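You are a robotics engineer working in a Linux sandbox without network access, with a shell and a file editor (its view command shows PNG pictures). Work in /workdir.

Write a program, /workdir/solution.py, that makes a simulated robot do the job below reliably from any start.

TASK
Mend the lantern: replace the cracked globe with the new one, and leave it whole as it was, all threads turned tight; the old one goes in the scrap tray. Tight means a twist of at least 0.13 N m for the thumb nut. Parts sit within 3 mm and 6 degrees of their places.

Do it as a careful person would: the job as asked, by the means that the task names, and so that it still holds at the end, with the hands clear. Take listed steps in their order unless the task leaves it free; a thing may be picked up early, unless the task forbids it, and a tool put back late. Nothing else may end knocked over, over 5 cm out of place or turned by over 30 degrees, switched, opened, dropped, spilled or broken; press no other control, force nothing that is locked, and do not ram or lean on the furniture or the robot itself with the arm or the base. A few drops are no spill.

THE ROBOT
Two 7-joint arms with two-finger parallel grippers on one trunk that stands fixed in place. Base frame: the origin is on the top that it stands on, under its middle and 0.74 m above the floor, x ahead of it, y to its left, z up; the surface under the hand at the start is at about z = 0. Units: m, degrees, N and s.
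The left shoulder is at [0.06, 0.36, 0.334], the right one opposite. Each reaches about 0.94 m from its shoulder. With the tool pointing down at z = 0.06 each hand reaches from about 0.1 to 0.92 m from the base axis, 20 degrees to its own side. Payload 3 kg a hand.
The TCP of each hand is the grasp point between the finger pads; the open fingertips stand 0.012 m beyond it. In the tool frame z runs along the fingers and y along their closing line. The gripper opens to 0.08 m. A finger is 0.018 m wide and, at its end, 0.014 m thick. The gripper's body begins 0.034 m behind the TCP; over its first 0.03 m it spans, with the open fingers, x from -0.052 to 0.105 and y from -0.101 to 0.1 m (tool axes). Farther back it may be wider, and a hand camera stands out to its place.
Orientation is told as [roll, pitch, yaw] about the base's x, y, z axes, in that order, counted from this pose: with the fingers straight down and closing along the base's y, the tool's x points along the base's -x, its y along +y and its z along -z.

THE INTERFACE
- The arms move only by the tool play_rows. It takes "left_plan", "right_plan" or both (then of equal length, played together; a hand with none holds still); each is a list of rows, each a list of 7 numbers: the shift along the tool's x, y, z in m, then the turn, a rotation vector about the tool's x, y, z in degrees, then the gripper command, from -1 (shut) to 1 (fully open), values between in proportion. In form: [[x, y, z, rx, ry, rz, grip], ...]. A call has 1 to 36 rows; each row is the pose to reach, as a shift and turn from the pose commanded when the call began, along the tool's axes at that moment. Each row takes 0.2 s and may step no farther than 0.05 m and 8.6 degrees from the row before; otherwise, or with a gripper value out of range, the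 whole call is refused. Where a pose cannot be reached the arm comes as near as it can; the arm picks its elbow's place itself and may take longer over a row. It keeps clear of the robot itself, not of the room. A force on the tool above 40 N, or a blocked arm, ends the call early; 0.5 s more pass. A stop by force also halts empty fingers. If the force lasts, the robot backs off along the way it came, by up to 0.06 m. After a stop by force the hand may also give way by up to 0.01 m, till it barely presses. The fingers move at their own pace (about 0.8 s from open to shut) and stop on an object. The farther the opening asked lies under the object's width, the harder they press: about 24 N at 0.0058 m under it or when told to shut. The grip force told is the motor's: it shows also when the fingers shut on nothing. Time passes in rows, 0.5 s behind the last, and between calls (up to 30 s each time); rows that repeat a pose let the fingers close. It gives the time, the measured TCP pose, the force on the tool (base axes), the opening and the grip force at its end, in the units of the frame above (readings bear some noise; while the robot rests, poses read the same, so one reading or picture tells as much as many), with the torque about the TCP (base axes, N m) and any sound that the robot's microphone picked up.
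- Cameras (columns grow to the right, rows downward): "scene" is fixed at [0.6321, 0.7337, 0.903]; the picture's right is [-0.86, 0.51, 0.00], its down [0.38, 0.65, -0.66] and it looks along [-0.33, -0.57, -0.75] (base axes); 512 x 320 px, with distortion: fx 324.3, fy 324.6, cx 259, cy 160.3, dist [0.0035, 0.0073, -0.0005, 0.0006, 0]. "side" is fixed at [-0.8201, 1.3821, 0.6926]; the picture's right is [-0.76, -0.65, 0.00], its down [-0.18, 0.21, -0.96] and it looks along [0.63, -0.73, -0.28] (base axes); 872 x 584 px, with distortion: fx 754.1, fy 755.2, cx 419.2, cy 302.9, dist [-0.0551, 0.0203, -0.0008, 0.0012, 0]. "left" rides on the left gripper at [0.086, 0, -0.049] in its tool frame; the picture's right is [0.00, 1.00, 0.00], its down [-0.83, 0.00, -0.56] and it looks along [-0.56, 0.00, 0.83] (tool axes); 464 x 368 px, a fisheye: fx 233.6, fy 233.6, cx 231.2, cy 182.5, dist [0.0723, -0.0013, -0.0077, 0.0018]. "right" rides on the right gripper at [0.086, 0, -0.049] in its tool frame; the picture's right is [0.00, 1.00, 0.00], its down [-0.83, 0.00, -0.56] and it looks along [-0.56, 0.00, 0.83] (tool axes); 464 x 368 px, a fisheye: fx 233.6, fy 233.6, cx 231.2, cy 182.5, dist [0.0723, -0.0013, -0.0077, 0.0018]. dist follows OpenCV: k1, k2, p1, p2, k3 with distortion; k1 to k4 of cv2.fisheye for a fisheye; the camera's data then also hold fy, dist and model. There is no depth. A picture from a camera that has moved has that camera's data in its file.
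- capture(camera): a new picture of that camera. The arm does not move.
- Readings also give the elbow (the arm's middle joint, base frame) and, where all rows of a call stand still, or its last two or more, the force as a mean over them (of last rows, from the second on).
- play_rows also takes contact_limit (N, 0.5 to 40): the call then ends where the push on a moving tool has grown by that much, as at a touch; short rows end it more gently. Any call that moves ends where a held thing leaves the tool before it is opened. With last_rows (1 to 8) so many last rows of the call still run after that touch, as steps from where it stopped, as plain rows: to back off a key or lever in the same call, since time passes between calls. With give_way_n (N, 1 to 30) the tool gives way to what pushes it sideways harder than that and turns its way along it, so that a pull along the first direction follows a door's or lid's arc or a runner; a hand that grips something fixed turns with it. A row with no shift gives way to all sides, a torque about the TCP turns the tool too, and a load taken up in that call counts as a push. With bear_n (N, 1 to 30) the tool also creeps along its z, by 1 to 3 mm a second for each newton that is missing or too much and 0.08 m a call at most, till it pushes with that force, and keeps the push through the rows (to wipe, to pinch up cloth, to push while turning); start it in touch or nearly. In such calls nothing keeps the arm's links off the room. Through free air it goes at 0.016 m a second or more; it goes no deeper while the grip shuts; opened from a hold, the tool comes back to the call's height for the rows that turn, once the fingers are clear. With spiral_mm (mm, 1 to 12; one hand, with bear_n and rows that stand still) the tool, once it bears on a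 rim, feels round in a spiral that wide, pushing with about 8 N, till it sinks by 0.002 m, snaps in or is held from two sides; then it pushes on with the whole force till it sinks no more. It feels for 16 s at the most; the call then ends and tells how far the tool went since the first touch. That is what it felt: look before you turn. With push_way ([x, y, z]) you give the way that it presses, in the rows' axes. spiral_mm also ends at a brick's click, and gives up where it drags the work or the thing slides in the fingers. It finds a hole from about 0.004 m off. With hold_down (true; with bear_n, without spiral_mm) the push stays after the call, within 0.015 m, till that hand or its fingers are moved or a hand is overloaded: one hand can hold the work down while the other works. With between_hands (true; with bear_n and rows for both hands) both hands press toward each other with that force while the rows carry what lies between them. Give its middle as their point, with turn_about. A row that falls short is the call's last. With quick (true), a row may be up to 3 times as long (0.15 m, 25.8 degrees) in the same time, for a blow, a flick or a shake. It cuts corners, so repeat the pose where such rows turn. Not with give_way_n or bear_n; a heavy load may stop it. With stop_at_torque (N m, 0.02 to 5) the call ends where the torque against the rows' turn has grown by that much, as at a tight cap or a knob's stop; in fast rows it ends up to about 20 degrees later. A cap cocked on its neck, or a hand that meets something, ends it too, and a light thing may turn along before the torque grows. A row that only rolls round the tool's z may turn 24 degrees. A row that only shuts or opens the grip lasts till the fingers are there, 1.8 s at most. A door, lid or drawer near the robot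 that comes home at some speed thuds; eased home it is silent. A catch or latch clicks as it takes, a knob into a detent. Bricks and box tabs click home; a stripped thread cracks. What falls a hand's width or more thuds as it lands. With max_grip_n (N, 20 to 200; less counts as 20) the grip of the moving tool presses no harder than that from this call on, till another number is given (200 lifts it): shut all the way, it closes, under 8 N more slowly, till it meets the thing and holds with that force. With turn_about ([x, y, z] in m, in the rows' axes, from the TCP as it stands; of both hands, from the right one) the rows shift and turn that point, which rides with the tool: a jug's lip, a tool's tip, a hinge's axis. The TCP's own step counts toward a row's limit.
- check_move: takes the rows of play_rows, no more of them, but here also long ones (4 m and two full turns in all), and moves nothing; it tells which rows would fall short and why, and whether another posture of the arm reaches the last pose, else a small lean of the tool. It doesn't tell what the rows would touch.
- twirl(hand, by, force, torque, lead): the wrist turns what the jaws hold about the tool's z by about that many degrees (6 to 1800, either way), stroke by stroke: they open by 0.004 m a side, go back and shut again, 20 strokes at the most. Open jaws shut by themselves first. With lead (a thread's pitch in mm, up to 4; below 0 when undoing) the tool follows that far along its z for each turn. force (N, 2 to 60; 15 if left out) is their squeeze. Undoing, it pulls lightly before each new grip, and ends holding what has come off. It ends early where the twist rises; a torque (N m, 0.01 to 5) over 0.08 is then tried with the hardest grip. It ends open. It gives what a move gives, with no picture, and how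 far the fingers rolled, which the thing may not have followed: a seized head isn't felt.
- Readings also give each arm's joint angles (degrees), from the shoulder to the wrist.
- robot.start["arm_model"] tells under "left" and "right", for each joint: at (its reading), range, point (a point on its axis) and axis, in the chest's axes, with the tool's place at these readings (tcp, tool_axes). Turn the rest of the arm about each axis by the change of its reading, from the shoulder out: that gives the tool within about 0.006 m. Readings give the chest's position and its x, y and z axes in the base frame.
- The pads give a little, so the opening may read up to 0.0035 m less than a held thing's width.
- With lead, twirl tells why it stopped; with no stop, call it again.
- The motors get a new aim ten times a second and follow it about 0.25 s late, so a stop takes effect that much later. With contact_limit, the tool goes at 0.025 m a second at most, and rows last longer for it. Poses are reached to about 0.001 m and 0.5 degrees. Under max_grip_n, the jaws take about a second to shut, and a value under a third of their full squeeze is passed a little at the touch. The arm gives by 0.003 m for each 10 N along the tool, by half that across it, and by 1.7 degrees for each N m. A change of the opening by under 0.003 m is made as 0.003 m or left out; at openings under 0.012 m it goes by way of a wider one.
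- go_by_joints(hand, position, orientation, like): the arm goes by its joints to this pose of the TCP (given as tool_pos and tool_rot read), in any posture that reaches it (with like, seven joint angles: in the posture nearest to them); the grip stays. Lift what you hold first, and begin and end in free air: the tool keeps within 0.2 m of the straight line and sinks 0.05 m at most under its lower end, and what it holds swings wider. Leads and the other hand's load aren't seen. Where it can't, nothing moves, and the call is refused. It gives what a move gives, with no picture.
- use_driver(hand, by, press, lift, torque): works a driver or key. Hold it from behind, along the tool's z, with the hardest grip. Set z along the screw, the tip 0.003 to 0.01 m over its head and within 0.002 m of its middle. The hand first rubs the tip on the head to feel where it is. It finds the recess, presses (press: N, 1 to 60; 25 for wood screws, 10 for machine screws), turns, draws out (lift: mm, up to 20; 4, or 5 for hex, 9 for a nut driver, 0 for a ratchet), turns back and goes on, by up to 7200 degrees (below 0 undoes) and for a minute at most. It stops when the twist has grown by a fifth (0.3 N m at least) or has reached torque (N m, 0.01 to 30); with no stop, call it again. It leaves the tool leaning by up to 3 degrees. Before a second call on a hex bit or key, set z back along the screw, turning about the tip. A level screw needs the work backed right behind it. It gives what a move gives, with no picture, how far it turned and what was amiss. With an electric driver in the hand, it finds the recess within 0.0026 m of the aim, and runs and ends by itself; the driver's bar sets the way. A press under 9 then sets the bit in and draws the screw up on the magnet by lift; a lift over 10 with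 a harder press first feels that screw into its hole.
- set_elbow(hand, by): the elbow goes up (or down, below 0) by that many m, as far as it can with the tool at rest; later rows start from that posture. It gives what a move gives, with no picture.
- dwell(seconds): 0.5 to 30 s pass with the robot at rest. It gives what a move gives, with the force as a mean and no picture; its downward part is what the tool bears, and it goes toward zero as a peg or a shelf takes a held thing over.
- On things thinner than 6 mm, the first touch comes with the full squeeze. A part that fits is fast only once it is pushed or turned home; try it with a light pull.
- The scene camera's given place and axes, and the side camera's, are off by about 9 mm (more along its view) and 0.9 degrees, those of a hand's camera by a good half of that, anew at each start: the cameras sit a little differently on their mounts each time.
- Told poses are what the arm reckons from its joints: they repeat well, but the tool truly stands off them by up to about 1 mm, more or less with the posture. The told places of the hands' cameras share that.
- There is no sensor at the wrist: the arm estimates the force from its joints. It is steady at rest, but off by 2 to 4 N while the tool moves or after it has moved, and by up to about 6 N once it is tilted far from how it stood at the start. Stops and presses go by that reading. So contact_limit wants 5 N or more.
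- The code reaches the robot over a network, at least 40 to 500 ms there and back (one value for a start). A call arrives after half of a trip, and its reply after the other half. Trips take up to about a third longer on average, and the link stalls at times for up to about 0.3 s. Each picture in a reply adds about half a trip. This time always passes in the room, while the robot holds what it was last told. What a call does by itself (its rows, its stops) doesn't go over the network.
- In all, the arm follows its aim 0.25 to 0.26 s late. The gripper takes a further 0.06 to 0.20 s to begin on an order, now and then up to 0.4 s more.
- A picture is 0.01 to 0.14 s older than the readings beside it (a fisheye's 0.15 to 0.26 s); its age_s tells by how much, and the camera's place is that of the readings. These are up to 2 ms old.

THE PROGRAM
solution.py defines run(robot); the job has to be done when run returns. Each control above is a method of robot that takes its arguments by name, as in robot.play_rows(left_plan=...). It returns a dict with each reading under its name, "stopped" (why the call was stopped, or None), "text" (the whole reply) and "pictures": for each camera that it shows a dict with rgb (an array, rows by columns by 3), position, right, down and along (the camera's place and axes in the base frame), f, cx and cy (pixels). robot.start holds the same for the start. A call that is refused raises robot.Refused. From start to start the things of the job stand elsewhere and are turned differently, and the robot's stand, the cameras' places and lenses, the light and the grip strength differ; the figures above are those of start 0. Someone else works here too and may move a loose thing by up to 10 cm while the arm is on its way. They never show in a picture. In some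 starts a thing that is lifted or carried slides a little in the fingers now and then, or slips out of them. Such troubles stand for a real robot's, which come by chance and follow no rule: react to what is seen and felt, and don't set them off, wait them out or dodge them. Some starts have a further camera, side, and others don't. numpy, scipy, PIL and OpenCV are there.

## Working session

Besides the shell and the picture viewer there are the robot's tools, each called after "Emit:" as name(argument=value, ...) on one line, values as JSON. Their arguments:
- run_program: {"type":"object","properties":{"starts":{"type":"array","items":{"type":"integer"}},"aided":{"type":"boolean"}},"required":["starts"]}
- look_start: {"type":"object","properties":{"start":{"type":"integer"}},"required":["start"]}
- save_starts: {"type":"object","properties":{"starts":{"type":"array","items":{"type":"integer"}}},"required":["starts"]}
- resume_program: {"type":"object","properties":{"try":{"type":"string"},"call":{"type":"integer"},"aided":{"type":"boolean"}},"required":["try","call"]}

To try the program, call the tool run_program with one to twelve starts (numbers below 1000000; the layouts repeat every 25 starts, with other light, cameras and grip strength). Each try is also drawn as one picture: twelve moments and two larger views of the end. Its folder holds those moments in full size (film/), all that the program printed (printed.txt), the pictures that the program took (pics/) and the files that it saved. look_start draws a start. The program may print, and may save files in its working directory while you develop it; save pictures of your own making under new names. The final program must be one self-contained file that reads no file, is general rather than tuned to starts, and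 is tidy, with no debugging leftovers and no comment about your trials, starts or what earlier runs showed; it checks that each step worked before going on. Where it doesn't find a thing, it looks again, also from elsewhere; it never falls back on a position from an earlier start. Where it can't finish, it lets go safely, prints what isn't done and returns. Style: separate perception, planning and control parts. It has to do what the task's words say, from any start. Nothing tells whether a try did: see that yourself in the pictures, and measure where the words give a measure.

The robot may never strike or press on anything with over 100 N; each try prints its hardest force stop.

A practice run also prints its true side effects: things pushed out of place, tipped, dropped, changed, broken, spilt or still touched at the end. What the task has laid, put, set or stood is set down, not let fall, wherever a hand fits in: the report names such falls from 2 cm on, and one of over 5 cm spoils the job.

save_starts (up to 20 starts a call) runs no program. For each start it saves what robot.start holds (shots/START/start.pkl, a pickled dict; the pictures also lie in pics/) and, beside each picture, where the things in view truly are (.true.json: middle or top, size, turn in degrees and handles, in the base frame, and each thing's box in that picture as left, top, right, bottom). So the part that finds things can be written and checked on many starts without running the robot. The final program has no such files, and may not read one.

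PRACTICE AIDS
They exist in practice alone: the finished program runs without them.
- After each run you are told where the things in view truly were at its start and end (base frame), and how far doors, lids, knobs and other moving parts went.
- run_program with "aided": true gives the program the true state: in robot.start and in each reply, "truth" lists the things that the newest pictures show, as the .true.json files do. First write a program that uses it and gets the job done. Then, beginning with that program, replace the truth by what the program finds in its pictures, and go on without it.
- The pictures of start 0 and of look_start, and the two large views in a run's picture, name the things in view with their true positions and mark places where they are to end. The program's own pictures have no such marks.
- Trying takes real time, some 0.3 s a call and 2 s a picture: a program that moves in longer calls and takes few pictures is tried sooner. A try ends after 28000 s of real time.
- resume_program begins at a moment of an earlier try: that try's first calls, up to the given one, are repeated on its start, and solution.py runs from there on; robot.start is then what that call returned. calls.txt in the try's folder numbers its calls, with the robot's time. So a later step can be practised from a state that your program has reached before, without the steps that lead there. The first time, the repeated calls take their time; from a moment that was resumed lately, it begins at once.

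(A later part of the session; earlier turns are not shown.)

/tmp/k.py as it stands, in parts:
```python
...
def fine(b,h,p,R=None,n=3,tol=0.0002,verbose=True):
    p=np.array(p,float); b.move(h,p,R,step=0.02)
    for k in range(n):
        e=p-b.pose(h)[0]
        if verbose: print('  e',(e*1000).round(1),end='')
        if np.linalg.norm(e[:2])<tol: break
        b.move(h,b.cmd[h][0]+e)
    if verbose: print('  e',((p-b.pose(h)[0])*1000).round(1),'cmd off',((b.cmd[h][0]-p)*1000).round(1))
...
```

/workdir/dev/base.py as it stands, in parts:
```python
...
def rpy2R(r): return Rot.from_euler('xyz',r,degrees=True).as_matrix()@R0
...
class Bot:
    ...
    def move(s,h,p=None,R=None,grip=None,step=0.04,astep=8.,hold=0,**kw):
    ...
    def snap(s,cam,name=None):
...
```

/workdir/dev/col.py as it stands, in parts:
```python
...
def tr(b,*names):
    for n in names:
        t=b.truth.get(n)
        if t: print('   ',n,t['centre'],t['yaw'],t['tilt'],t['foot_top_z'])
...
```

```bash
cd /workdir
cd dev; cat > e10.py <<'E'
def run(robot):
    b=Bot(robot)
    h='left'; o='right'
    b.grip[h]=0.2
    p,R=b.cmd[h]; p=np.array([0.1882,-0.037,0.194])
    b.move(h,p,rpy2R([0,0,230]),astep=20)
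    b.move(h,p,rpy2R([0,0,320]),astep=20)
    for k in range(16):
        b.move(h,p+[0,0,0.002],rpy2R([0,0,320]))
        b.move(h,p)
        b.move(h,grip=-1,max_grip_n=200)
        r0=b.last
        b.move(h,p-[0,0,0.0035],rpy2R([0,0,320]))
        r1=b.move(h,p-[0,0,0.0035],rpy2R([0,0,300]),astep=4)
        r2=b.move(h,grip=0.2)
        b.snap(h); n,l=b.truth['thumb nut']['yaw'],b.truth['lantern base']['yaw']
        print(k,'z',r0['left_tool_pos'][2],r1['left_tool_pos'][2],r2['left_tool_pos'][2],'dyaw',round(r1['left_tool_rot'][2]-r2['left_tool_rot'][2],1),'dF',np.subtract(r1['left_contact_force'],r2['left_contact_force']).round(1),'dT',np.subtract(r1['left_torque'],r2['left_torque']).round(2),'T',r1['left_torque'][2],'base',l,'rel',(n-l+180)%360-180,r1['stopped'] or '')
E
cat base.py kin.py col.py e10.py > ../solution.py
```

```text
(no output)
```

Emit:
resume_program(try="runs/011_start0", call=26, aided=true)

```text
start 0: the program ran to its end; ended at 509 s after 114 calls; force stops 0; side effects: none; picture: runs/016_start0/film.png
truly, at the start (base frame, m): lantern base middle [0.187, -0.039, 0.095], turned -124.0 degrees; new globe middle [0.224, 0.122, 0.035], turned -163.0 degrees; lantern reflector middle [0.189, -0.037, 0.126], turned -124.0 degrees; wire guard middle [0.189, -0.037, 0.101], turned -124.0 degrees; lantern hood middle [0.189, -0.037, 0.158], turned -124.0 degrees; thumb nut middle [0.189, -0.037, 0.186], turned -124.0 degrees; cracked globe middle [0.189, -0.037, 0.087], turned -124.0 degrees; lamp scrap top [0.339, -0.261, 0.004], turned -59.0 degrees; spare globes box middle [0.6, -0.15, 0.045], turned -89.0 degrees; lamp cells box middle [0.6, -0.39, 0.035], turned -92.0 degrees
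truly, at the end (base frame, m): lantern base middle [0.187, -0.04, 0.095], turned -146.0 degrees; new globe middle [0.224, 0.122, 0.035], turned -163.0 degrees; lantern reflector middle [0.19, -0.038, 0.125], turned -147.0 degrees; wire guard middle [0.19, -0.037, 0.1], turned -149.0 degrees; lantern hood middle [0.19, -0.038, 0.158], turned -148.0 degrees; thumb nut middle [0.189, -0.038, 0.186], turned -166.0 degrees; cracked globe middle [0.19, -0.038, 0.087], turned -147.0 degrees; lamp scrap top [0.339, -0.261, 0.004], turned -59.0 degrees; scrap tray middle [0.339, -0.261, 0.018], turned -59.0 degrees; lamp cells box middle [0.6, -0.39, 0.035], turned -92.0 degrees
0 z 0.1944 0.1944 0.1943 dyaw 0.0 dF [-1.3  3.   8.3] dT [0.02 0.02 0.01] T -0.12 base -124.0 rel 158.0 
1 z 0.194 0.1939 0.1938 dyaw 0.0 dF [-0.9  3.5  8.7] dT [0.04 0.07 0.03] T -0.06 base -124.0 rel 139.0 
2 z 0.1939 0.1938 0.1937 dyaw 0.0 dF [-1.2  3.7  9.2] dT [0.   0.02 0.01] T -0.01 base -124.0 rel 118.0 
3 z 0.1939 0.1937 0.1937 dyaw 0.2 dF [-0.9  3.9  8.3] dT [0.01 0.08 0.  ] T -0.05 base -124.0 rel 99.0 
4 z 0.1943 0.1942 0.1941 dyaw 0.0 dF [-0.1  3.1  8.2] dT [ 0.01  0.03 -0.01] T 0.07 base -124.0 rel 79.0 
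5 z 0.1942 0.1941 0.1941 dyaw 0.0 dF [-0.8  3.8  8.6] dT [-0.01  0.04  0.07] T -0.05 base -124.0 rel 59.0 
6 z 0.1942 0.1934 0.1933 dyaw 0.0 dF [1.6 1.7 7.3] dT [0.02 0.   0.21] T 0.25 base -124.0 rel 48.0 
7 z 0.1942 0.1931 0.193 dyaw 0.1 dF [2.  1.2 6.7] dT [ 0.03 -0.04  0.21] T 0.09 base -128.0 rel 41.0 
8 z 0.1943 0.1939 0.1934 dyaw 0.0 dF [-1.2 -1.9  6.7] dT [-0.03  0.09  0.19] T 0.18 base -143.0 rel 44.0 
9 z 0.1943 0.1938 0.1937 dyaw 0.1 dF [-3.3 -0.4  7.6] dT [-0.02  0.02  0.05] T 0.03 base -143.0 rel 36.0 
10 z 0.1945 0.1944 0.1943 dyaw 0.1 dF [-2.   2.1  8.4] dT [-0.02  0.03  0.16] T 0.08 base -144.0 rel 17.0 
11 z 0.1942 0.1932 0.1931 dyaw 0.1 dF [-2.4  3.4 10.2] dT [0.03 0.04 0.2 ] T 0.21 base -144.0 rel 9.0 
12 z 0.1944 0.1942 0.1941 dyaw 0.1 dF [0.8 0.  7.4] dT [ 0.03 -0.05  0.27] T 0.28 base -145.0 rel -9.0 
13 z 0.1946 0.1937 0.1936 dyaw 0.2 dF [1.4 0.5 7.9] dT [0.04 0.05 0.3 ] T 0.25 base -145.0 rel -19.0 
14 z 0.1944 0.193 0.1929 dyaw 0.2 dF [ 1.7 -1.6  4.2] dT [0.07 0.1  0.25] T 0.21 base -146.0 rel -19.0 
15 z 0.1947 0.1932 0.1931 dyaw 0.1 dF [0.6 2.3 6.1] dT [-0.08 -0.07  0.09] T 0.11 base -146.0 rel -20.0
```

```bash
cd /workdir/dev; cat > e11.py <<'E'
def run(robot):
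    b=Bot(robot)
    h='left'; o='right'
    L=np.array(b.truth['thumb nut']['centre'][:2])
    y0=-60
    b.move(h,[*L,0.30],rpy2R([0,0,y0]),grip=0.2)
    p=np.array([0.1885,-0.037,0.194]); b.move(h,p,step=0.02)
    for k,a in enumerate([-6]*2+[-12]*6+[12]*14):
        b.move(h,p+[0,0,0.002],rpy2R([0,0,y0]))
        b.move(h,p)
        b.move(h,grip=-1,max_grip_n=200)
        r0=b.last
        b.move(h,p-[0,0,0.003],rpy2R([0,0,y0]))
        r1=b.move(h,p-[0,0,0.003],rpy2R([0,0,y0-a]),astep=3)
        r2=b.move(h,grip=0.2)
        b.snap(h); n,l=b.truth['thumb nut']['yaw'],b.truth['lantern base']['yaw']
        print(a,'z',r0['left_tool_pos'][2],r1['left_tool_pos'][2],'op',r0['left_opening'],r1['left_opening'],'dF',np.subtract(r1['left_contact_force'],r2['left_contact_force']).round(1),'dT',np.subtract(r1['left_torque'],r2['left_torque']).round(2)[2],'base',l,'rel',(n-l+180)%360-180,b.truth['lantern hood']['yaw'],r1['stopped'] or '')
E
cat base.py kin.py col.py e11.py > ../solution.py
```

```text
(no output)
```

Emit:
run_program(starts=[0], aided=true)

```text
start 0: the program ran to its end; ended at 182 s after 156 calls; force stops 0; side effects: none; picture: runs/017_start0/film.png
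truly, at the start (base frame, m): lantern base middle [0.187, -0.039, 0.095], turned -124.0 degrees; new globe middle [0.224, 0.122, 0.035], turned -163.0 degrees; lantern reflector middle [0.189, -0.037, 0.126], turned -124.0 degrees; wire guard middle [0.189, -0.037, 0.101], turned -124.0 degrees; lantern hood middle [0.189, -0.037, 0.158], turned -124.0 degrees; thumb nut middle [0.189, -0.037, 0.186], turned -124.0 degrees; cracked globe middle [0.189, -0.037, 0.087], turned -124.0 degrees; lamp scrap top [0.339, -0.261, 0.004], turned -59.0 degrees; spare globes box middle [0.6, -0.15, 0.045], turned -89.0 degrees; lamp cells box middle [0.6, -0.39, 0.035], turned -92.0 degrees
truly, at the end (base frame, m): lantern base middle [0.186, -0.039, 0.095], turned -148.0 degrees; new globe middle [0.224, 0.122, 0.035], turned -163.0 degrees; lantern reflector middle [0.189, -0.037, 0.126], turned -148.0 degrees; wire guard middle [0.189, -0.037, 0.101], turned -148.0 degrees; lantern hood middle [0.189, -0.037, 0.158], turned -148.0 degrees; thumb nut middle [0.189, -0.037, 0.186], turned -148.0 degrees; cracked globe middle [0.189, -0.037, 0.087], turned -148.0 degrees; lamp scrap top [0.339, -0.261, 0.004], turned -59.0 degrees; scrap tray middle [0.339, -0.261, 0.018], turned -59.0 degrees; lamp cells box middle [0.6, -0.39, 0.035], turned -92.0 degrees
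-6 z 0.1943 0.1939 op 0.0314 0.031 dF [ 1.  -1.2  6.1] dT -0.11 base -124.0 rel 0.0 -124.0 
-6 z 0.1944 0.1942 op 0.0314 0.031 dF [1.4 1.7 7. ] dT -0.13 base -124.0 rel 0.0 -124.0 
-12 z 0.1944 0.194 op 0.0314 0.0304 dF [ 2.  -0.3  3.9] dT -0.23 base -124.0 rel 1.0 -124.0 
-12 z 0.1943 0.1937 op 0.0314 0.0304 dF [1.9 1.3 4.5] dT -0.18 base -123.0 rel 1.0 -123.0 
-12 z 0.1945 0.1937 op 0.0314 0.0307 dF [-0.2 -1.5  4.2] dT -0.19 base -123.0 rel 1.0 -123.0 
-12 z 0.1939 0.1933 op 0.0314 0.0304 dF [-0.5  0.9  5.2] dT -0.16 base -123.0 rel 1.0 -123.0 
-12 z 0.1942 0.1935 op 0.0314 0.0307 dF [-0.8  1.4  5.1] dT -0.16 base -123.0 rel 1.0 -123.0 
-12 z 0.1946 0.1938 op 0.0314 0.0304 dF [2.7 0.1 4.5] dT -0.21 base -123.0 rel 1.0 -123.0 
12 z 0.1947 0.1938 op 0.0314 0.031 dF [-0.9 -2.   5.8] dT 0.12 base -123.0 rel 1.0 -123.0 
12 z 0.1944 0.1939 op 0.0314 0.031 dF [-0.6 -3.   4.6] dT 0.11 base -123.0 rel 1.0 -123.0 
12 z 0.194 0.1935 op 0.0314 0.031 dF [-2.6  0.9  5.9] dT 0.14 base -125.0 rel 1.0 -125.0 
12 z 0.1943 0.1937 op 0.0314 0.0314 dF [-1.9  1.8  6.2] dT 0.09 base -126.0 rel 0.0 -126.0 
12 z 0.1941 0.1933 op 0.031 0.0314 dF [-1.4 -1.1  4.2] dT 0.17 base -127.0 rel -1.0 -127.0 
12 z 0.1947 0.1938 op 0.031 0.0314 dF [1.5 0.  4.6] dT 0.19 base -128.0 rel 0.0 -128.0 
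12 z 0.1944 0.1935 op 0.031 0.0314 dF [-0.9  0.   4.9] dT 0.23 base -131.0 rel 0.0 -131.0 
12 z 0.1946 0.1938 op 0.0307 0.0314 dF [ 1.1 -0.9  4. ] dT 0.3 base -135.0 rel 0.0 -135.0 
12 z 0.1942 0.194 op 0.0304 0.0304 dF [-0.7  1.1  7. ] dT 0.35 base -145.0 rel 0.0 -145.0 
12 z 0.1943 0.1936 op 0.0314 0.0304 dF [-0.9  1.9  6.7] dT 0.24 base -147.0 rel 0.0 -147.0 
12 z 0.1948 0.1937 op 0.0314 0.0304 dF [-1.2 -1.6  6.4] dT 0.16 base -147.0 rel 0.0 -147.0 
12 z 0.1945 0.194 op 0.0314 0.0304 dF [-1.7  1.7  5.9] dT 0.29 base -147.0 rel 0.0 -147.0 
12 z 0.1942 0.1935 op 0.0314 0.0304 dF [-1.5  0.4  5. ] dT 0.27 base -147.0 rel -1.0 -147.0 
12 z 0.1943 0.1935 op 0.0314 0.0304 dF [-1.4  1.1  5.2] dT 0.28 base -148.0 rel 0.0 -148.0
```

```bash
cd /workdir/dev; cat > e11.py <<'E'
def run(robot):
    b=Bot(robot)
    h='left'; o='right'
    L=np.array(b.truth['thumb nut']['centre'][:2])
    y0=-60
    b.move(h,[*L,0.30],rpy2R([0,0,y0]),grip=0.2)
    p=np.array([0.1885,-0.037,0.191]); b.move(h,p,step=0.02)
    b.move(h,grip=-1,max_grip_n=200)
    r1=b.move(h,p+[0,0,0.004]); b.snap(h); tr(b,'lantern base'); r2=b.move(h,grip=0.2); print('weight',np.subtract(r1['left_contact_force'],r2['left_contact_force']))
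    for k,(a,pr) in enumerate([(-5,0),(-10,0),(-10,0),(-20,0),(-20,0),(-20,0),(-20,0)]+[(15,0)]*10):
        b.move(h,p+[0,0,0.002],rpy2R([0,0,y0]))
        b.move(h,p)
        b.move(h,grip=-1,max_grip_n=200)
        r0=b.last
        r1=b.move(h,p-[0,0,pr],rpy2R([0,0,y0-a]),astep=3)
        r2=b.move(h,grip=0.2)
        b.snap(h); n,l=b.truth['thumb nut']['yaw'],b.truth['lantern base']['yaw']
        print(a,'z',r0['left_tool_pos'][2],r1['left_tool_pos'][2],'op',r0['left_opening'],r1['left_opening'],'dF',np.subtract(r1['left_contact_force'],r2['left_contact_force']).round(1),'dT',np.subtract(r1['left_torque'],r2['left_torque']).round(2)[2],'base',l,'rel',(n-l+180)%360-180,b.truth['lantern hood']['yaw'],r1['stopped'] or '')
E
cat base.py kin.py col.py e11.py > ../solution.py
```

```text
(no output)
```

Emit:
run_program(starts=[0], aided=true)

```text
start 0: the program ran to its end; ended at 126 s after 108 calls; force stops 0; side effects: none; picture: runs/018_start0/film.png
truly, at the start (base frame, m): lantern base middle [0.187, -0.039, 0.095], turned -124.0 degrees; new globe middle [0.224, 0.122, 0.035], turned -163.0 degrees; lantern reflector middle [0.189, -0.037, 0.126], turned -124.0 degrees; wire guard middle [0.189, -0.037, 0.101], turned -124.0 degrees; lantern hood middle [0.189, -0.037, 0.158], turned -124.0 degrees; thumb nut middle [0.189, -0.037, 0.186], turned -124.0 degrees; cracked globe middle [0.189, -0.037, 0.087], turned -124.0 degrees; lamp scrap top [0.339, -0.261, 0.004], turned -59.0 degrees; spare globes box middle [0.6, -0.15, 0.045], turned -89.0 degrees; lamp cells box middle [0.6, -0.39, 0.035], turned -92.0 degrees
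truly, at the end (base frame, m): lantern base middle [0.187, -0.039, 0.095], turned -157.0 degrees; new globe middle [0.224, 0.122, 0.035], turned -163.0 degrees; lantern reflector middle [0.189, -0.038, 0.125], turned -157.0 degrees; wire guard middle [0.189, -0.038, 0.101], turned -158.0 degrees; lantern hood middle [0.189, -0.038, 0.158], turned -158.0 degrees; thumb nut middle [0.189, -0.038, 0.186], turned 175.0 degrees; cracked globe middle [0.19, -0.038, 0.087], turned -157.0 degrees; lamp scrap top [0.339, -0.261, 0.004], turned -59.0 degrees; scrap tray middle [0.339, -0.261, 0.018], turned -59.0 degrees; lamp cells box middle [0.6, -0.39, 0.035], turned -92.0 degrees
    lantern base [0.187, -0.039, 0.095] -124.0 0 [0.0, 0.19]
weight [  0.1   0.2 -11. ]
-5 z 0.1915 0.1915 op 0.0314 0.031 dF [0.4 0.3 0.2] dT -0.16 base -124.0 rel 0.0 -124.0 
-10 z 0.1918 0.1917 op 0.0314 0.0307 dF [-0.5  0.1  0. ] dT -0.1 base -124.0 rel 0.0 -124.0 
-10 z 0.1916 0.1915 op 0.0314 0.0307 dF [-0.3  0.2 -0.1] dT -0.07 base -124.0 rel 0.0 -124.0 
-20 z 0.1914 0.1913 op 0.0314 0.031 dF [ 1.5 -1.6  0.5] dT -0.06 base -125.0 rel 14.0 -125.0 
-20 z 0.1915 0.1913 op 0.031 0.031 dF [-0.3 -0.1  0.1] dT -0.01 base -124.0 rel 33.0 -124.0 
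-20 z 0.1915 0.1915 op 0.0314 0.0314 dF [-0.6 -0.5  0. ] dT 0.0 base -124.0 rel 53.0 -124.0 
-20 z 0.1911 0.1911 op 0.0307 0.0307 dF [-0.5 -0.4  0. ] dT -0.01 base -124.0 rel 73.0 -124.0 
15 z 0.1914 0.1913 op 0.031 0.031 dF [ 0.2 -0.1  0.3] dT 0.0 base -124.0 rel 58.0 -124.0 
15 z 0.1913 0.1913 op 0.0314 0.0314 dF [0.3 0.2 0. ] dT 0.01 base -124.0 rel 43.0 -124.0 
15 z 0.191 0.1911 op 0.031 0.031 dF [0.2 0.1 0.2] dT 0.0 base -124.0 rel 28.0 -124.0 
15 z 0.1911 0.1911 op 0.0314 0.0314 dF [0.2 0.  0. ] dT 0.13 base -124.0 rel 14.0 -124.0 
15 z 0.1912 0.1911 op 0.031 0.0307 dF [-0.2 -0.1  0.2] dT 0.26 base -124.0 rel 4.0 -124.0 
15 z 0.1908 0.1906 op 0.0314 0.0314 dF [-0.1  0.7  0.3] dT 0.2 base -137.0 rel 4.0 -137.0 
15 z 0.1914 0.1913 op 0.0307 0.0307 dF [0.5 0.  0.3] dT 0.09 base -148.0 rel 0.0 -148.0 
15 z 0.1916 0.1916 op 0.0314 0.0314 dF [0.7 0.2 0.3] dT 0.11 base -148.0 rel -15.0 -149.0 
15 z 0.1911 0.191 op 0.0307 0.0307 dF [ 0.3 -0.2  0. ] dT 0.21 base -157.0 rel -20.0 -157.0 
15 z 0.1912 0.1912 op 0.0314 0.031 dF [0.5 0.4 0.2] dT 0.08 base -157.0 rel -28.0 -158.0
```

```bash
cd /workdir
python3 - <<'E'
import cv2,numpy as np
a=cv2.imread('runs/010_start0/r7.png')[230:330,280:400]
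b=cv2.imread('runs/006_start0/h0.png')[235:335,280:400]
c=cv2.imread('runs/006_start0/o1.png')[45:115,165:275]
d=cv2.imread('runs/006_start0/o0.png')[70:150,170:270]
out=[cv2.resize((255*(i/255.)**0.5).astype(np.uint8),None,fx=k,fy=k,interpolation=cv2.INTER_CUBIC)[:500,:600] for i,k in((a,5),(b,5),(c,7.2),(d,6.3))]
cv2.imwrite('pics/m.png',np.vstack([np.hstack(out[:2]),np.hstack(out[2:])]))
E
```

```text
(no output)
```

View /workdir/pics/m.png

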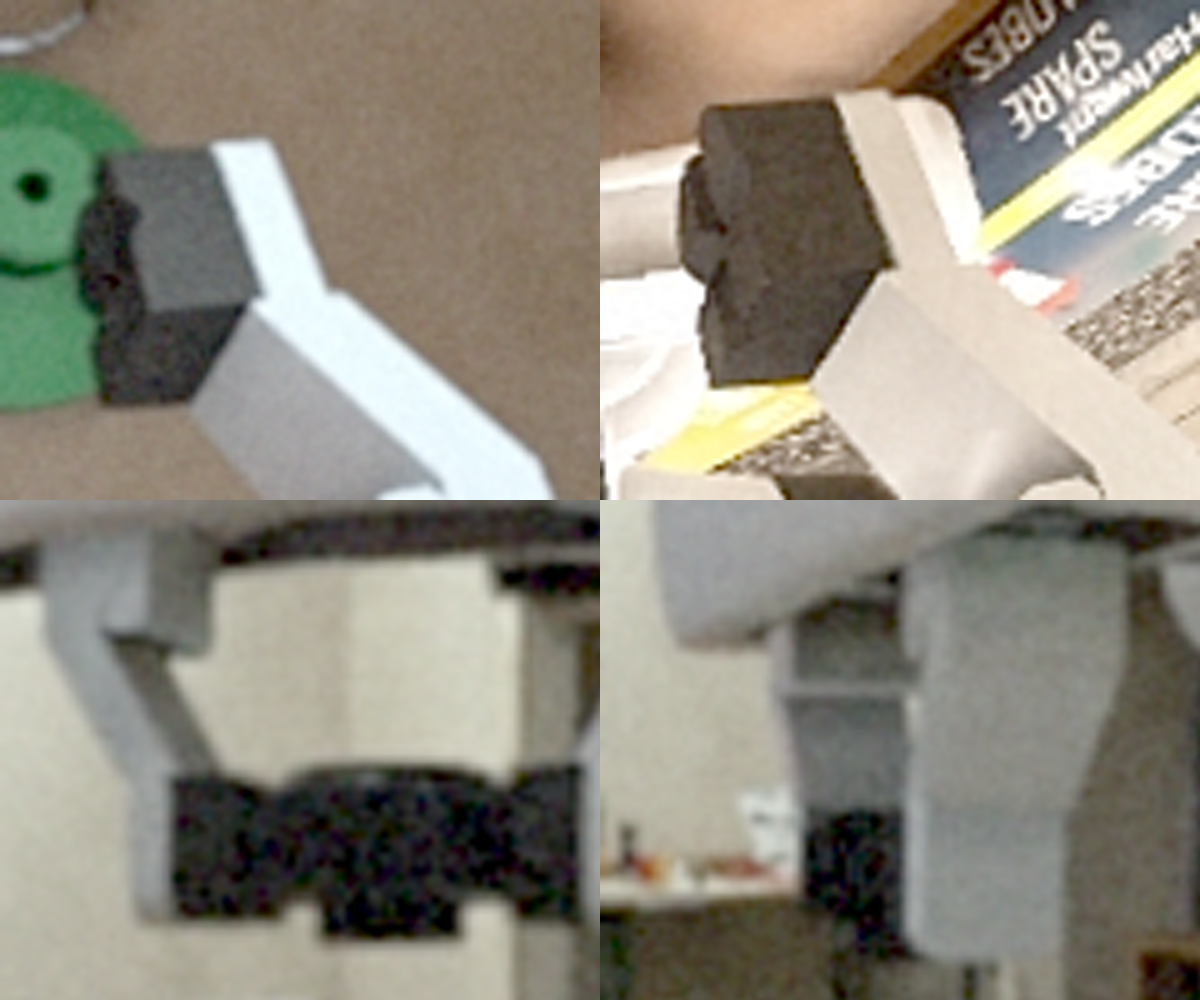

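```bash
cd /workdir; ls; ls dev; cat dev/base.py
```

```text
dev
pics
runs
shots
solution.py
start0
base.py
col.py
e1.py
e10.py
e11.py
e2.py
e3.py
e4.py
e5.py
e6.py
e7.py
e8.py
e9.py
kin.py
mont.py
import numpy as np, cv2, pickle, time
from scipy.spatial.transform import Rotation as Rot
R0=np.diag([-1.,1.,-1.])
def rpy2R(r): return Rot.from_euler('xyz',r,degrees=True).as_matrix()@R0
def R2rpy(R): return Rot.from_matrix(R@R0).as_euler('xyz',degrees=True)
def toolR(az,tilt):
    """camera on top / far side; az = heading of the fingers"""
    a=np.radians(az);t=np.radians(tilt)
    h=np.array([np.cos(a),np.sin(a),0]);u=np.array([0,0,1.])
    z=np.sin(t)*h-np.cos(t)*u; x=np.cos(t)*h+np.sin(t)*u
    return np.column_stack([x,np.cross(z,x),z])
class Bot:
    def __init__(s,robot):
        s.r=robot; s.last=robot.start; s.grip={'left':1.,'right':1.}
        s.cmd={h:s.pose(h) for h in('left','right')}
        s.truth={}; s.note(robot.start); s.n=0
    def note(s,rep):
        s.last=rep
        t=rep.get('truth')
        if t:
            for x in (t['things'] if isinstance(t,dict) else t): s.truth[x['name']]=x
        return rep
    def pose(s,h): return np.array(s.last[h+'_tool_pos']),rpy2R(s.last[h+'_tool_rot'])
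    def show(s,h,tag=''):
        l=s.last
        print(tag,h,'t',l['time_s'],'pos',l[h+'_tool_pos'],'rot',l[h+'_tool_rot'],'F',l[h+'_contact_force'],'T',l[h+'_torque'],'open',l[h+'_opening'],'gf',l[h+'_grip_force'],'q',l[h+'_joint angles'],'stopped',l['stopped'])
    def move(s,h,p=None,R=None,grip=None,step=0.04,astep=8.,hold=0,**kw):
        p0,Rc=s.cmd[h]
        p=p0 if p is None else np.array(p,float); R=Rc if R is None else R
        if grip is not None: s.grip[h]=grip
        rv=Rot.from_matrix(Rc.T@R).as_rotvec()
        n=int(max(1,np.ceil(np.linalg.norm(p-p0)/step),np.ceil(np.degrees(np.linalg.norm(rv))/astep)))
        poses=[(p0+(p-p0)*k/n,Rc@Rot.from_rotvec(rv*k/n).as_matrix()) for k in range(1,n+1)]
        poses+= [poses[-1]]*hold
        while poses:
            ch,poses=poses[:36],poses[36:]
            pc,Rk=s.cmd[h]
            rows=[[*map(float,Rk.T@(a-pc)),*map(float,Rot.from_matrix(Rk.T@b).as_rotvec(degrees=True)),float(s.grip[h])] for a,b in ch]
            rep=s.note(s.r.play_rows(**{h+'_plan':rows},**kw))
            if rep['stopped']:
                s.cmd[h]=s.pose(h); break
            s.cmd[h]=ch[-1]
        return rep
    def joints(s,h,p,R,like=None):
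        kw={} if like is None else {'like':[float(x) for x in like]}
        rep=s.note(s.r.go_by_joints(hand=h,position=[float(x) for x in p],orientation=[float(x) for x in R2rpy(R)],**kw))
        s.cmd[h]=s.pose(h) if rep['stopped'] else (np.array(p,float),R)
        return rep
    def snap(s,cam,name=None):
        rep=s.r.capture(camera=cam)
        t=rep.get('truth')
        if t:
            for x in (t['things'] if isinstance(t,dict) else t): s.truth[x['name']]=x
        pic=rep['pictures'][cam]
        if name:
            pickle.dump({'pic':pic,'truth':dict(s.truth),'read':{k:v for k,v in s.last.items() if k not in('pictures','truth','text')}},open(name+'.pkl','wb'))
            cv2.imwrite(name+'.png',pic['rgb'][:,:,::-1])
        return pic
CAMP=np.array([0.086,0,-0.049])
def look(campos,target,):
    """tool pose with the camera at campos looking at target, camera on top"""
    d=np.array(target,float)-campos
    az=np.degrees(np.arctan2(d[1],d[0])); t=np.degrees(np.arctan2(np.hypot(d[0],d[1]),-d[2]))
    R=toolR(az,t+34.2)
    return np.array(campos)-R@CAMP,R
def look_under(campos,target):
    d=np.array(target,float)-campos
    az=np.degrees(np.arctan2(d[1],d[0])); t=np.degrees(np.arctan2(np.hypot(d[0],d[1]),-d[2]))
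    R=toolR(az+180,-(t-34.2))
    return np.array(campos)-R@CAMP,R
```

```bash
cd /workdir; cat dev/kin.py; cat dev/col.py; cat dev/mont.py; ls runs
```

```text
DH=[(0,0.334,0),(0,0,-90),(0,0.316,90),(0.0825,0,90),(-0.0825,0.384,-90),(0,0,90),(0.088,0,90)]
SIGN={'right':np.array([1,1,1,-1,1,-1,1.]),'left':np.array([-1,1,-1,-1,-1,-1,-1.])}
OFFS={'right':np.array([0,0,0,0,0,180,45.]),'left':np.array([0,0,0,0,0,180,-45.])}
BASE={'right':np.array([0.06,-0.36,0]),'left':np.array([0.06,0.36,0])}
LO=np.array([-164,-99,-164,6,-164,-33,-209.]);HI=np.array([164,99,164,174,164,179,119.])
def frames(h,r):
    r=np.atleast_2d(r); q=np.radians(r*SIGN[h]+OFFS[h]); n=len(q)
    R=np.tile(np.eye(3),(n,1,1)); p=np.tile(BASE[h],(n,1)).astype(float)
    Rs=np.empty((n,8,3,3)); ps=np.empty((n,8,3))
    for i,(a,d,al) in enumerate(DH):
        x,y,z=R[:,:,0],R[:,:,1],R[:,:,2]
        p=p+a*x
        if al==90: y,z=z,-y
        elif al==-90: y,z=-z,y
        p=p+d*z
        c,s=np.cos(q[:,i:i+1]),np.sin(q[:,i:i+1])
        R=np.stack([c*x+s*y,c*y-s*x,z],2)
        Rs[:,i]=R; ps[:,i]=p
    a=np.radians(180-OFFS[h][6]); c,s=np.cos(a),np.sin(a)
    x,y,z=R[:,:,0],R[:,:,1],R[:,:,2]
    Rs[:,7]=np.stack([c*x+s*y,c*y-s*x,z],2); ps[:,7]=p+0.207*z
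    return ps,Rs
def jac(h,ps,Rs):
    z=Rs[:,:7,:,2]*SIGN[h][None,:,None]
    return np.concatenate([np.cross(z,ps[:,7:8]-ps[:,:7]),z],2).transpose(0,2,1)
def err(ps,Rs,p,R):
    return np.concatenate([p-ps[:,7],Rot.from_matrix(R@Rs[:,7].transpose(0,2,1)).as_rotvec()],1)
def ik(h,p,R,r,it=40,margin=0):
    r=np.array(np.atleast_2d(r),float)
    for k in range(it):
        ps,Rs=frames(h,r); e=err(ps,Rs,p,R); J=jac(h,ps,Rs)
        e[:,3:]*=0.3; J[:,3:]*=0.3
        d=(J.transpose(0,2,1)@np.linalg.solve(J@J.transpose(0,2,1)+1e-4*np.eye(6),e[:,:,None]))[:,:,0]
        d=np.degrees(d); d*=np.minimum(1,25/(1e-9+np.abs(d).max(1)))[:,None]
        r=np.clip(r+d,LO+margin,HI-margin)
    ps,Rs=frames(h,r); e=err(ps,Rs,p,R)
    return r,np.linalg.norm(e[:,:3],axis=1)+0.1*np.linalg.norm(e[:,3:],axis=1)
SPH=[(0,0,0,-0.17,.065),(0,0,0,-0.11,.062),(0,0,-0.03,-0.04,.06),(0,0,-0.075,0,.062),
(1,0,0,0.075,.062),(1,0,0,0.02,.06),(1,0,-0.06,0.03,.06),(1,0,-0.12,0,.06),(1,0,-0.17,0,.06),
(2,0,0,-0.11,.06),(2,0,0,-0.06,.06),(2,0.04,0.03,-0.02,.055),(2,0.0825,0.06,0,.058),(2,0.0825,0.02,0,.056),
(3,0,0,0.06,.058),(3,0,0,0.02,.056),(3,-0.04,0.03,0.03,.055),(3,-0.0825,0.06,0,.058),(3,-0.0825,0.11,0,.058),
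(4,0,0,-0.23,.058),(4,0,0.03,-0.19,.05),(4,0,0.06,-0.15,.042),(4,0,0.08,-0.10,.038),(4,0,0.085,-0.055,.042),(4,0,0.082,0,.054),(4,0,0.03,0,.052),
(5,0,0,0.003,.054),(5,0.045,0,0,.047),(5,0.088,0.042,0,.05),(5,0.088,-0.01,0,.05),
(6,0,0,0.075,.05),(6,0.045,0.045,0.085,.03),(6,0.06,0.06,0.085,.022)]
SPH+=[(7,0,y,z,.034) for y in(-0.075,-0.038,0,0.038,0.075) for z in(-0.064,-0.09)]
SPH+=[(7,0.086,0,-0.056,.024),(7,0.05,0,-0.08,.018),(7,-0.036,0,-0.062,.024)]
SPH=np.array(SPH)
def spheres(h,r):
    ps,Rs=frames('right',r); k=SPH[:,0].astype(int)
    S=ps[:,k]+np.einsum('nkij,kj->nki',Rs[:,k],SPH[:,1:4])
    return S*[1,-1,1] if h=='left' else S
def clear(h,r,cyl=(),other=None):
    S=spheres(h,r); rad=SPH[:,4]
    d=(S[:,4:,2]-rad[4:]).min(1)
    pole=np.array([[-0.2*(z-0.1)*(z>0.1),0,z] for z in np.arange(0.05,0.9,0.04)])
    obs=[(pole,0.045)]
    for b in BASE.values(): obs.append((np.array([b+[0,0,0.06],b+[-0.06,0,0.05],b+[0,0,0.14]]),0.085))
    for P,ro in obs:
        d=np.minimum(d,(np.linalg.norm(S[:,9:,None]-P,axis=3).min(2)-rad[9:]-ro).min(1))
    d=np.minimum(d,(np.linalg.norm(S[:,23:,None]-S[:,None,:9],axis=3)-rad[23:,None]-rad[:9]).min((1,2)))
    if other is not None:
        d=np.minimum(d,(np.linalg.norm(S[:,:,None]-other,axis=3)-rad[:,None]-rad).min((1,2)))
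    for x,y,ro,top in cyl:
        a=np.maximum(0,np.hypot(S[:,:,0]-x,S[:,:,1]-y)-ro); c=np.maximum(0,S[:,:,2]-top)
        d=np.minimum(d,(np.hypot(a,c)-rad).min(1))
    return d
def postures(b,h,p,R,cyl=(),n=150):
    rng=np.random.default_rng(0)
    r,e=ik(h,np.array(p),R,rng.uniform(LO,HI,(n,7)),margin=8); r=r[e<1e-3]
    if not len(r): return None
    o='left' if h=='right' else 'right'
    c=clear(h,r,cyl,spheres(o,b.last[o+'_joint angles'])[0])
    m=np.minimum(r-LO,HI-r).min(1)
    sc=np.minimum(c,0.03)*3000+np.minimum(m,25)*2-np.abs(r-b.last[h+'_joint angles']).max(1)*0.3
    i=sc.argmax(); print('posture',r[i].round(),'clear',c[i].round(3),'margin',m[i].round())
    return r[i]
def tr(b,*names):
    for n in names:
        t=b.truth.get(n)
        if t: print('   ',n,t['centre'],t['yaw'],t['tilt'],t['foot_top_z'])
def extra(rep): return [ (k,v) for k,v in rep.items() if not k.startswith(('left_','right_','chest','text','truth','pict'))]
def project(pic,P):
    d=np.asarray(P,float)-pic['position']
    x,y,z=d@pic['right'],d@pic['down'],d@pic['along']; k=pic['dist']
    if pic['model']=='fisheye':
        r=np.hypot(x,y)+1e-12; t=np.arctan2(r,z); t2=t*t
        s=t*(1+t2*(k[0]+t2*(k[1]+t2*(k[2]+t2*k[3]))))/r; u,v=x*s,y*s
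    else:
        a,b=x/z,y/z; r2=a*a+b*b; s=1+r2*(k[0]+r2*(k[1]+r2*k[4]))
        u=a*s+2*k[2]*a*b+k[3]*(r2+2*a*a); v=b*s+k[2]*(r2+2*b*b)+2*k[3]*a*b
    return np.stack([pic['f']*u+pic['cx'],pic['fy']*v+pic['cy']],-1)
def sh(b,h,tag=''):
    l=b.last; print(tag,'t',l['time_s'],l[h+'_tool_pos'],'F',l[h+'_contact_force'],'T',l[h+'_torque'],'op',l[h+'_opening'],l[h+'_grip_force'],(l['stopped'] or '')[:90])
def fine(b,h,p,R=None,n=3,tol=0.0002,verbose=True):
    p=np.array(p,float); b.move(h,p,R,step=0.02)
    for k in range(n):
        e=p-b.pose(h)[0]
        if verbose: print('  e',(e*1000).round(1),end='')
        if np.linalg.norm(e[:2])<tol: break
        b.move(h,b.cmd[h][0]+e)
    if verbose: print('  e',((p-b.pose(h)[0])*1000).round(1),'cmd off',((b.cmd[h][0]-p)*1000).round(1))
import sys,cv2,numpy as np
# mont.py dir cols scale names...
d=sys.argv[1];cols=int(sys.argv[2]);k=float(sys.argv[3]);ims=[]
for n in sys.argv[4:]:
    crop=None
    if ':' in n: n,c=n.split(':'); crop=list(map(int,c.split(',')))
    im=cv2.imread(f'{d}/{n}.png')
    if crop: im=im[crop[1]:crop[3],crop[0]:crop[2]]
    im=cv2.resize(im,None,fx=k,fy=k,interpolation=cv2.INTER_CUBIC)
    cv2.putText(im,n,(5,18),0,0.6,(255,255,0),2); ims.append(im)
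H=max(i.shape[0] for i in ims);W=max(i.shape[1] for i in ims)
rows=-(-len(ims)//cols);out=np.zeros((H*rows,W*cols,3),np.uint8)
for i,im in enumerate(ims): out[i//cols*H:i//cols*H+im.shape[0],i%cols*W:i%cols*W+im.shape[1]]=im
cv2.imwrite('/workdir/pics/m.png',out)
003_start0
004_start0
005_start0
006_start0
007_start0
008_start0
009_start0
010_start0
011_start0
012_start0
013_start0
014_start0
015_start0
016_start0
017_start0
018_start0
```

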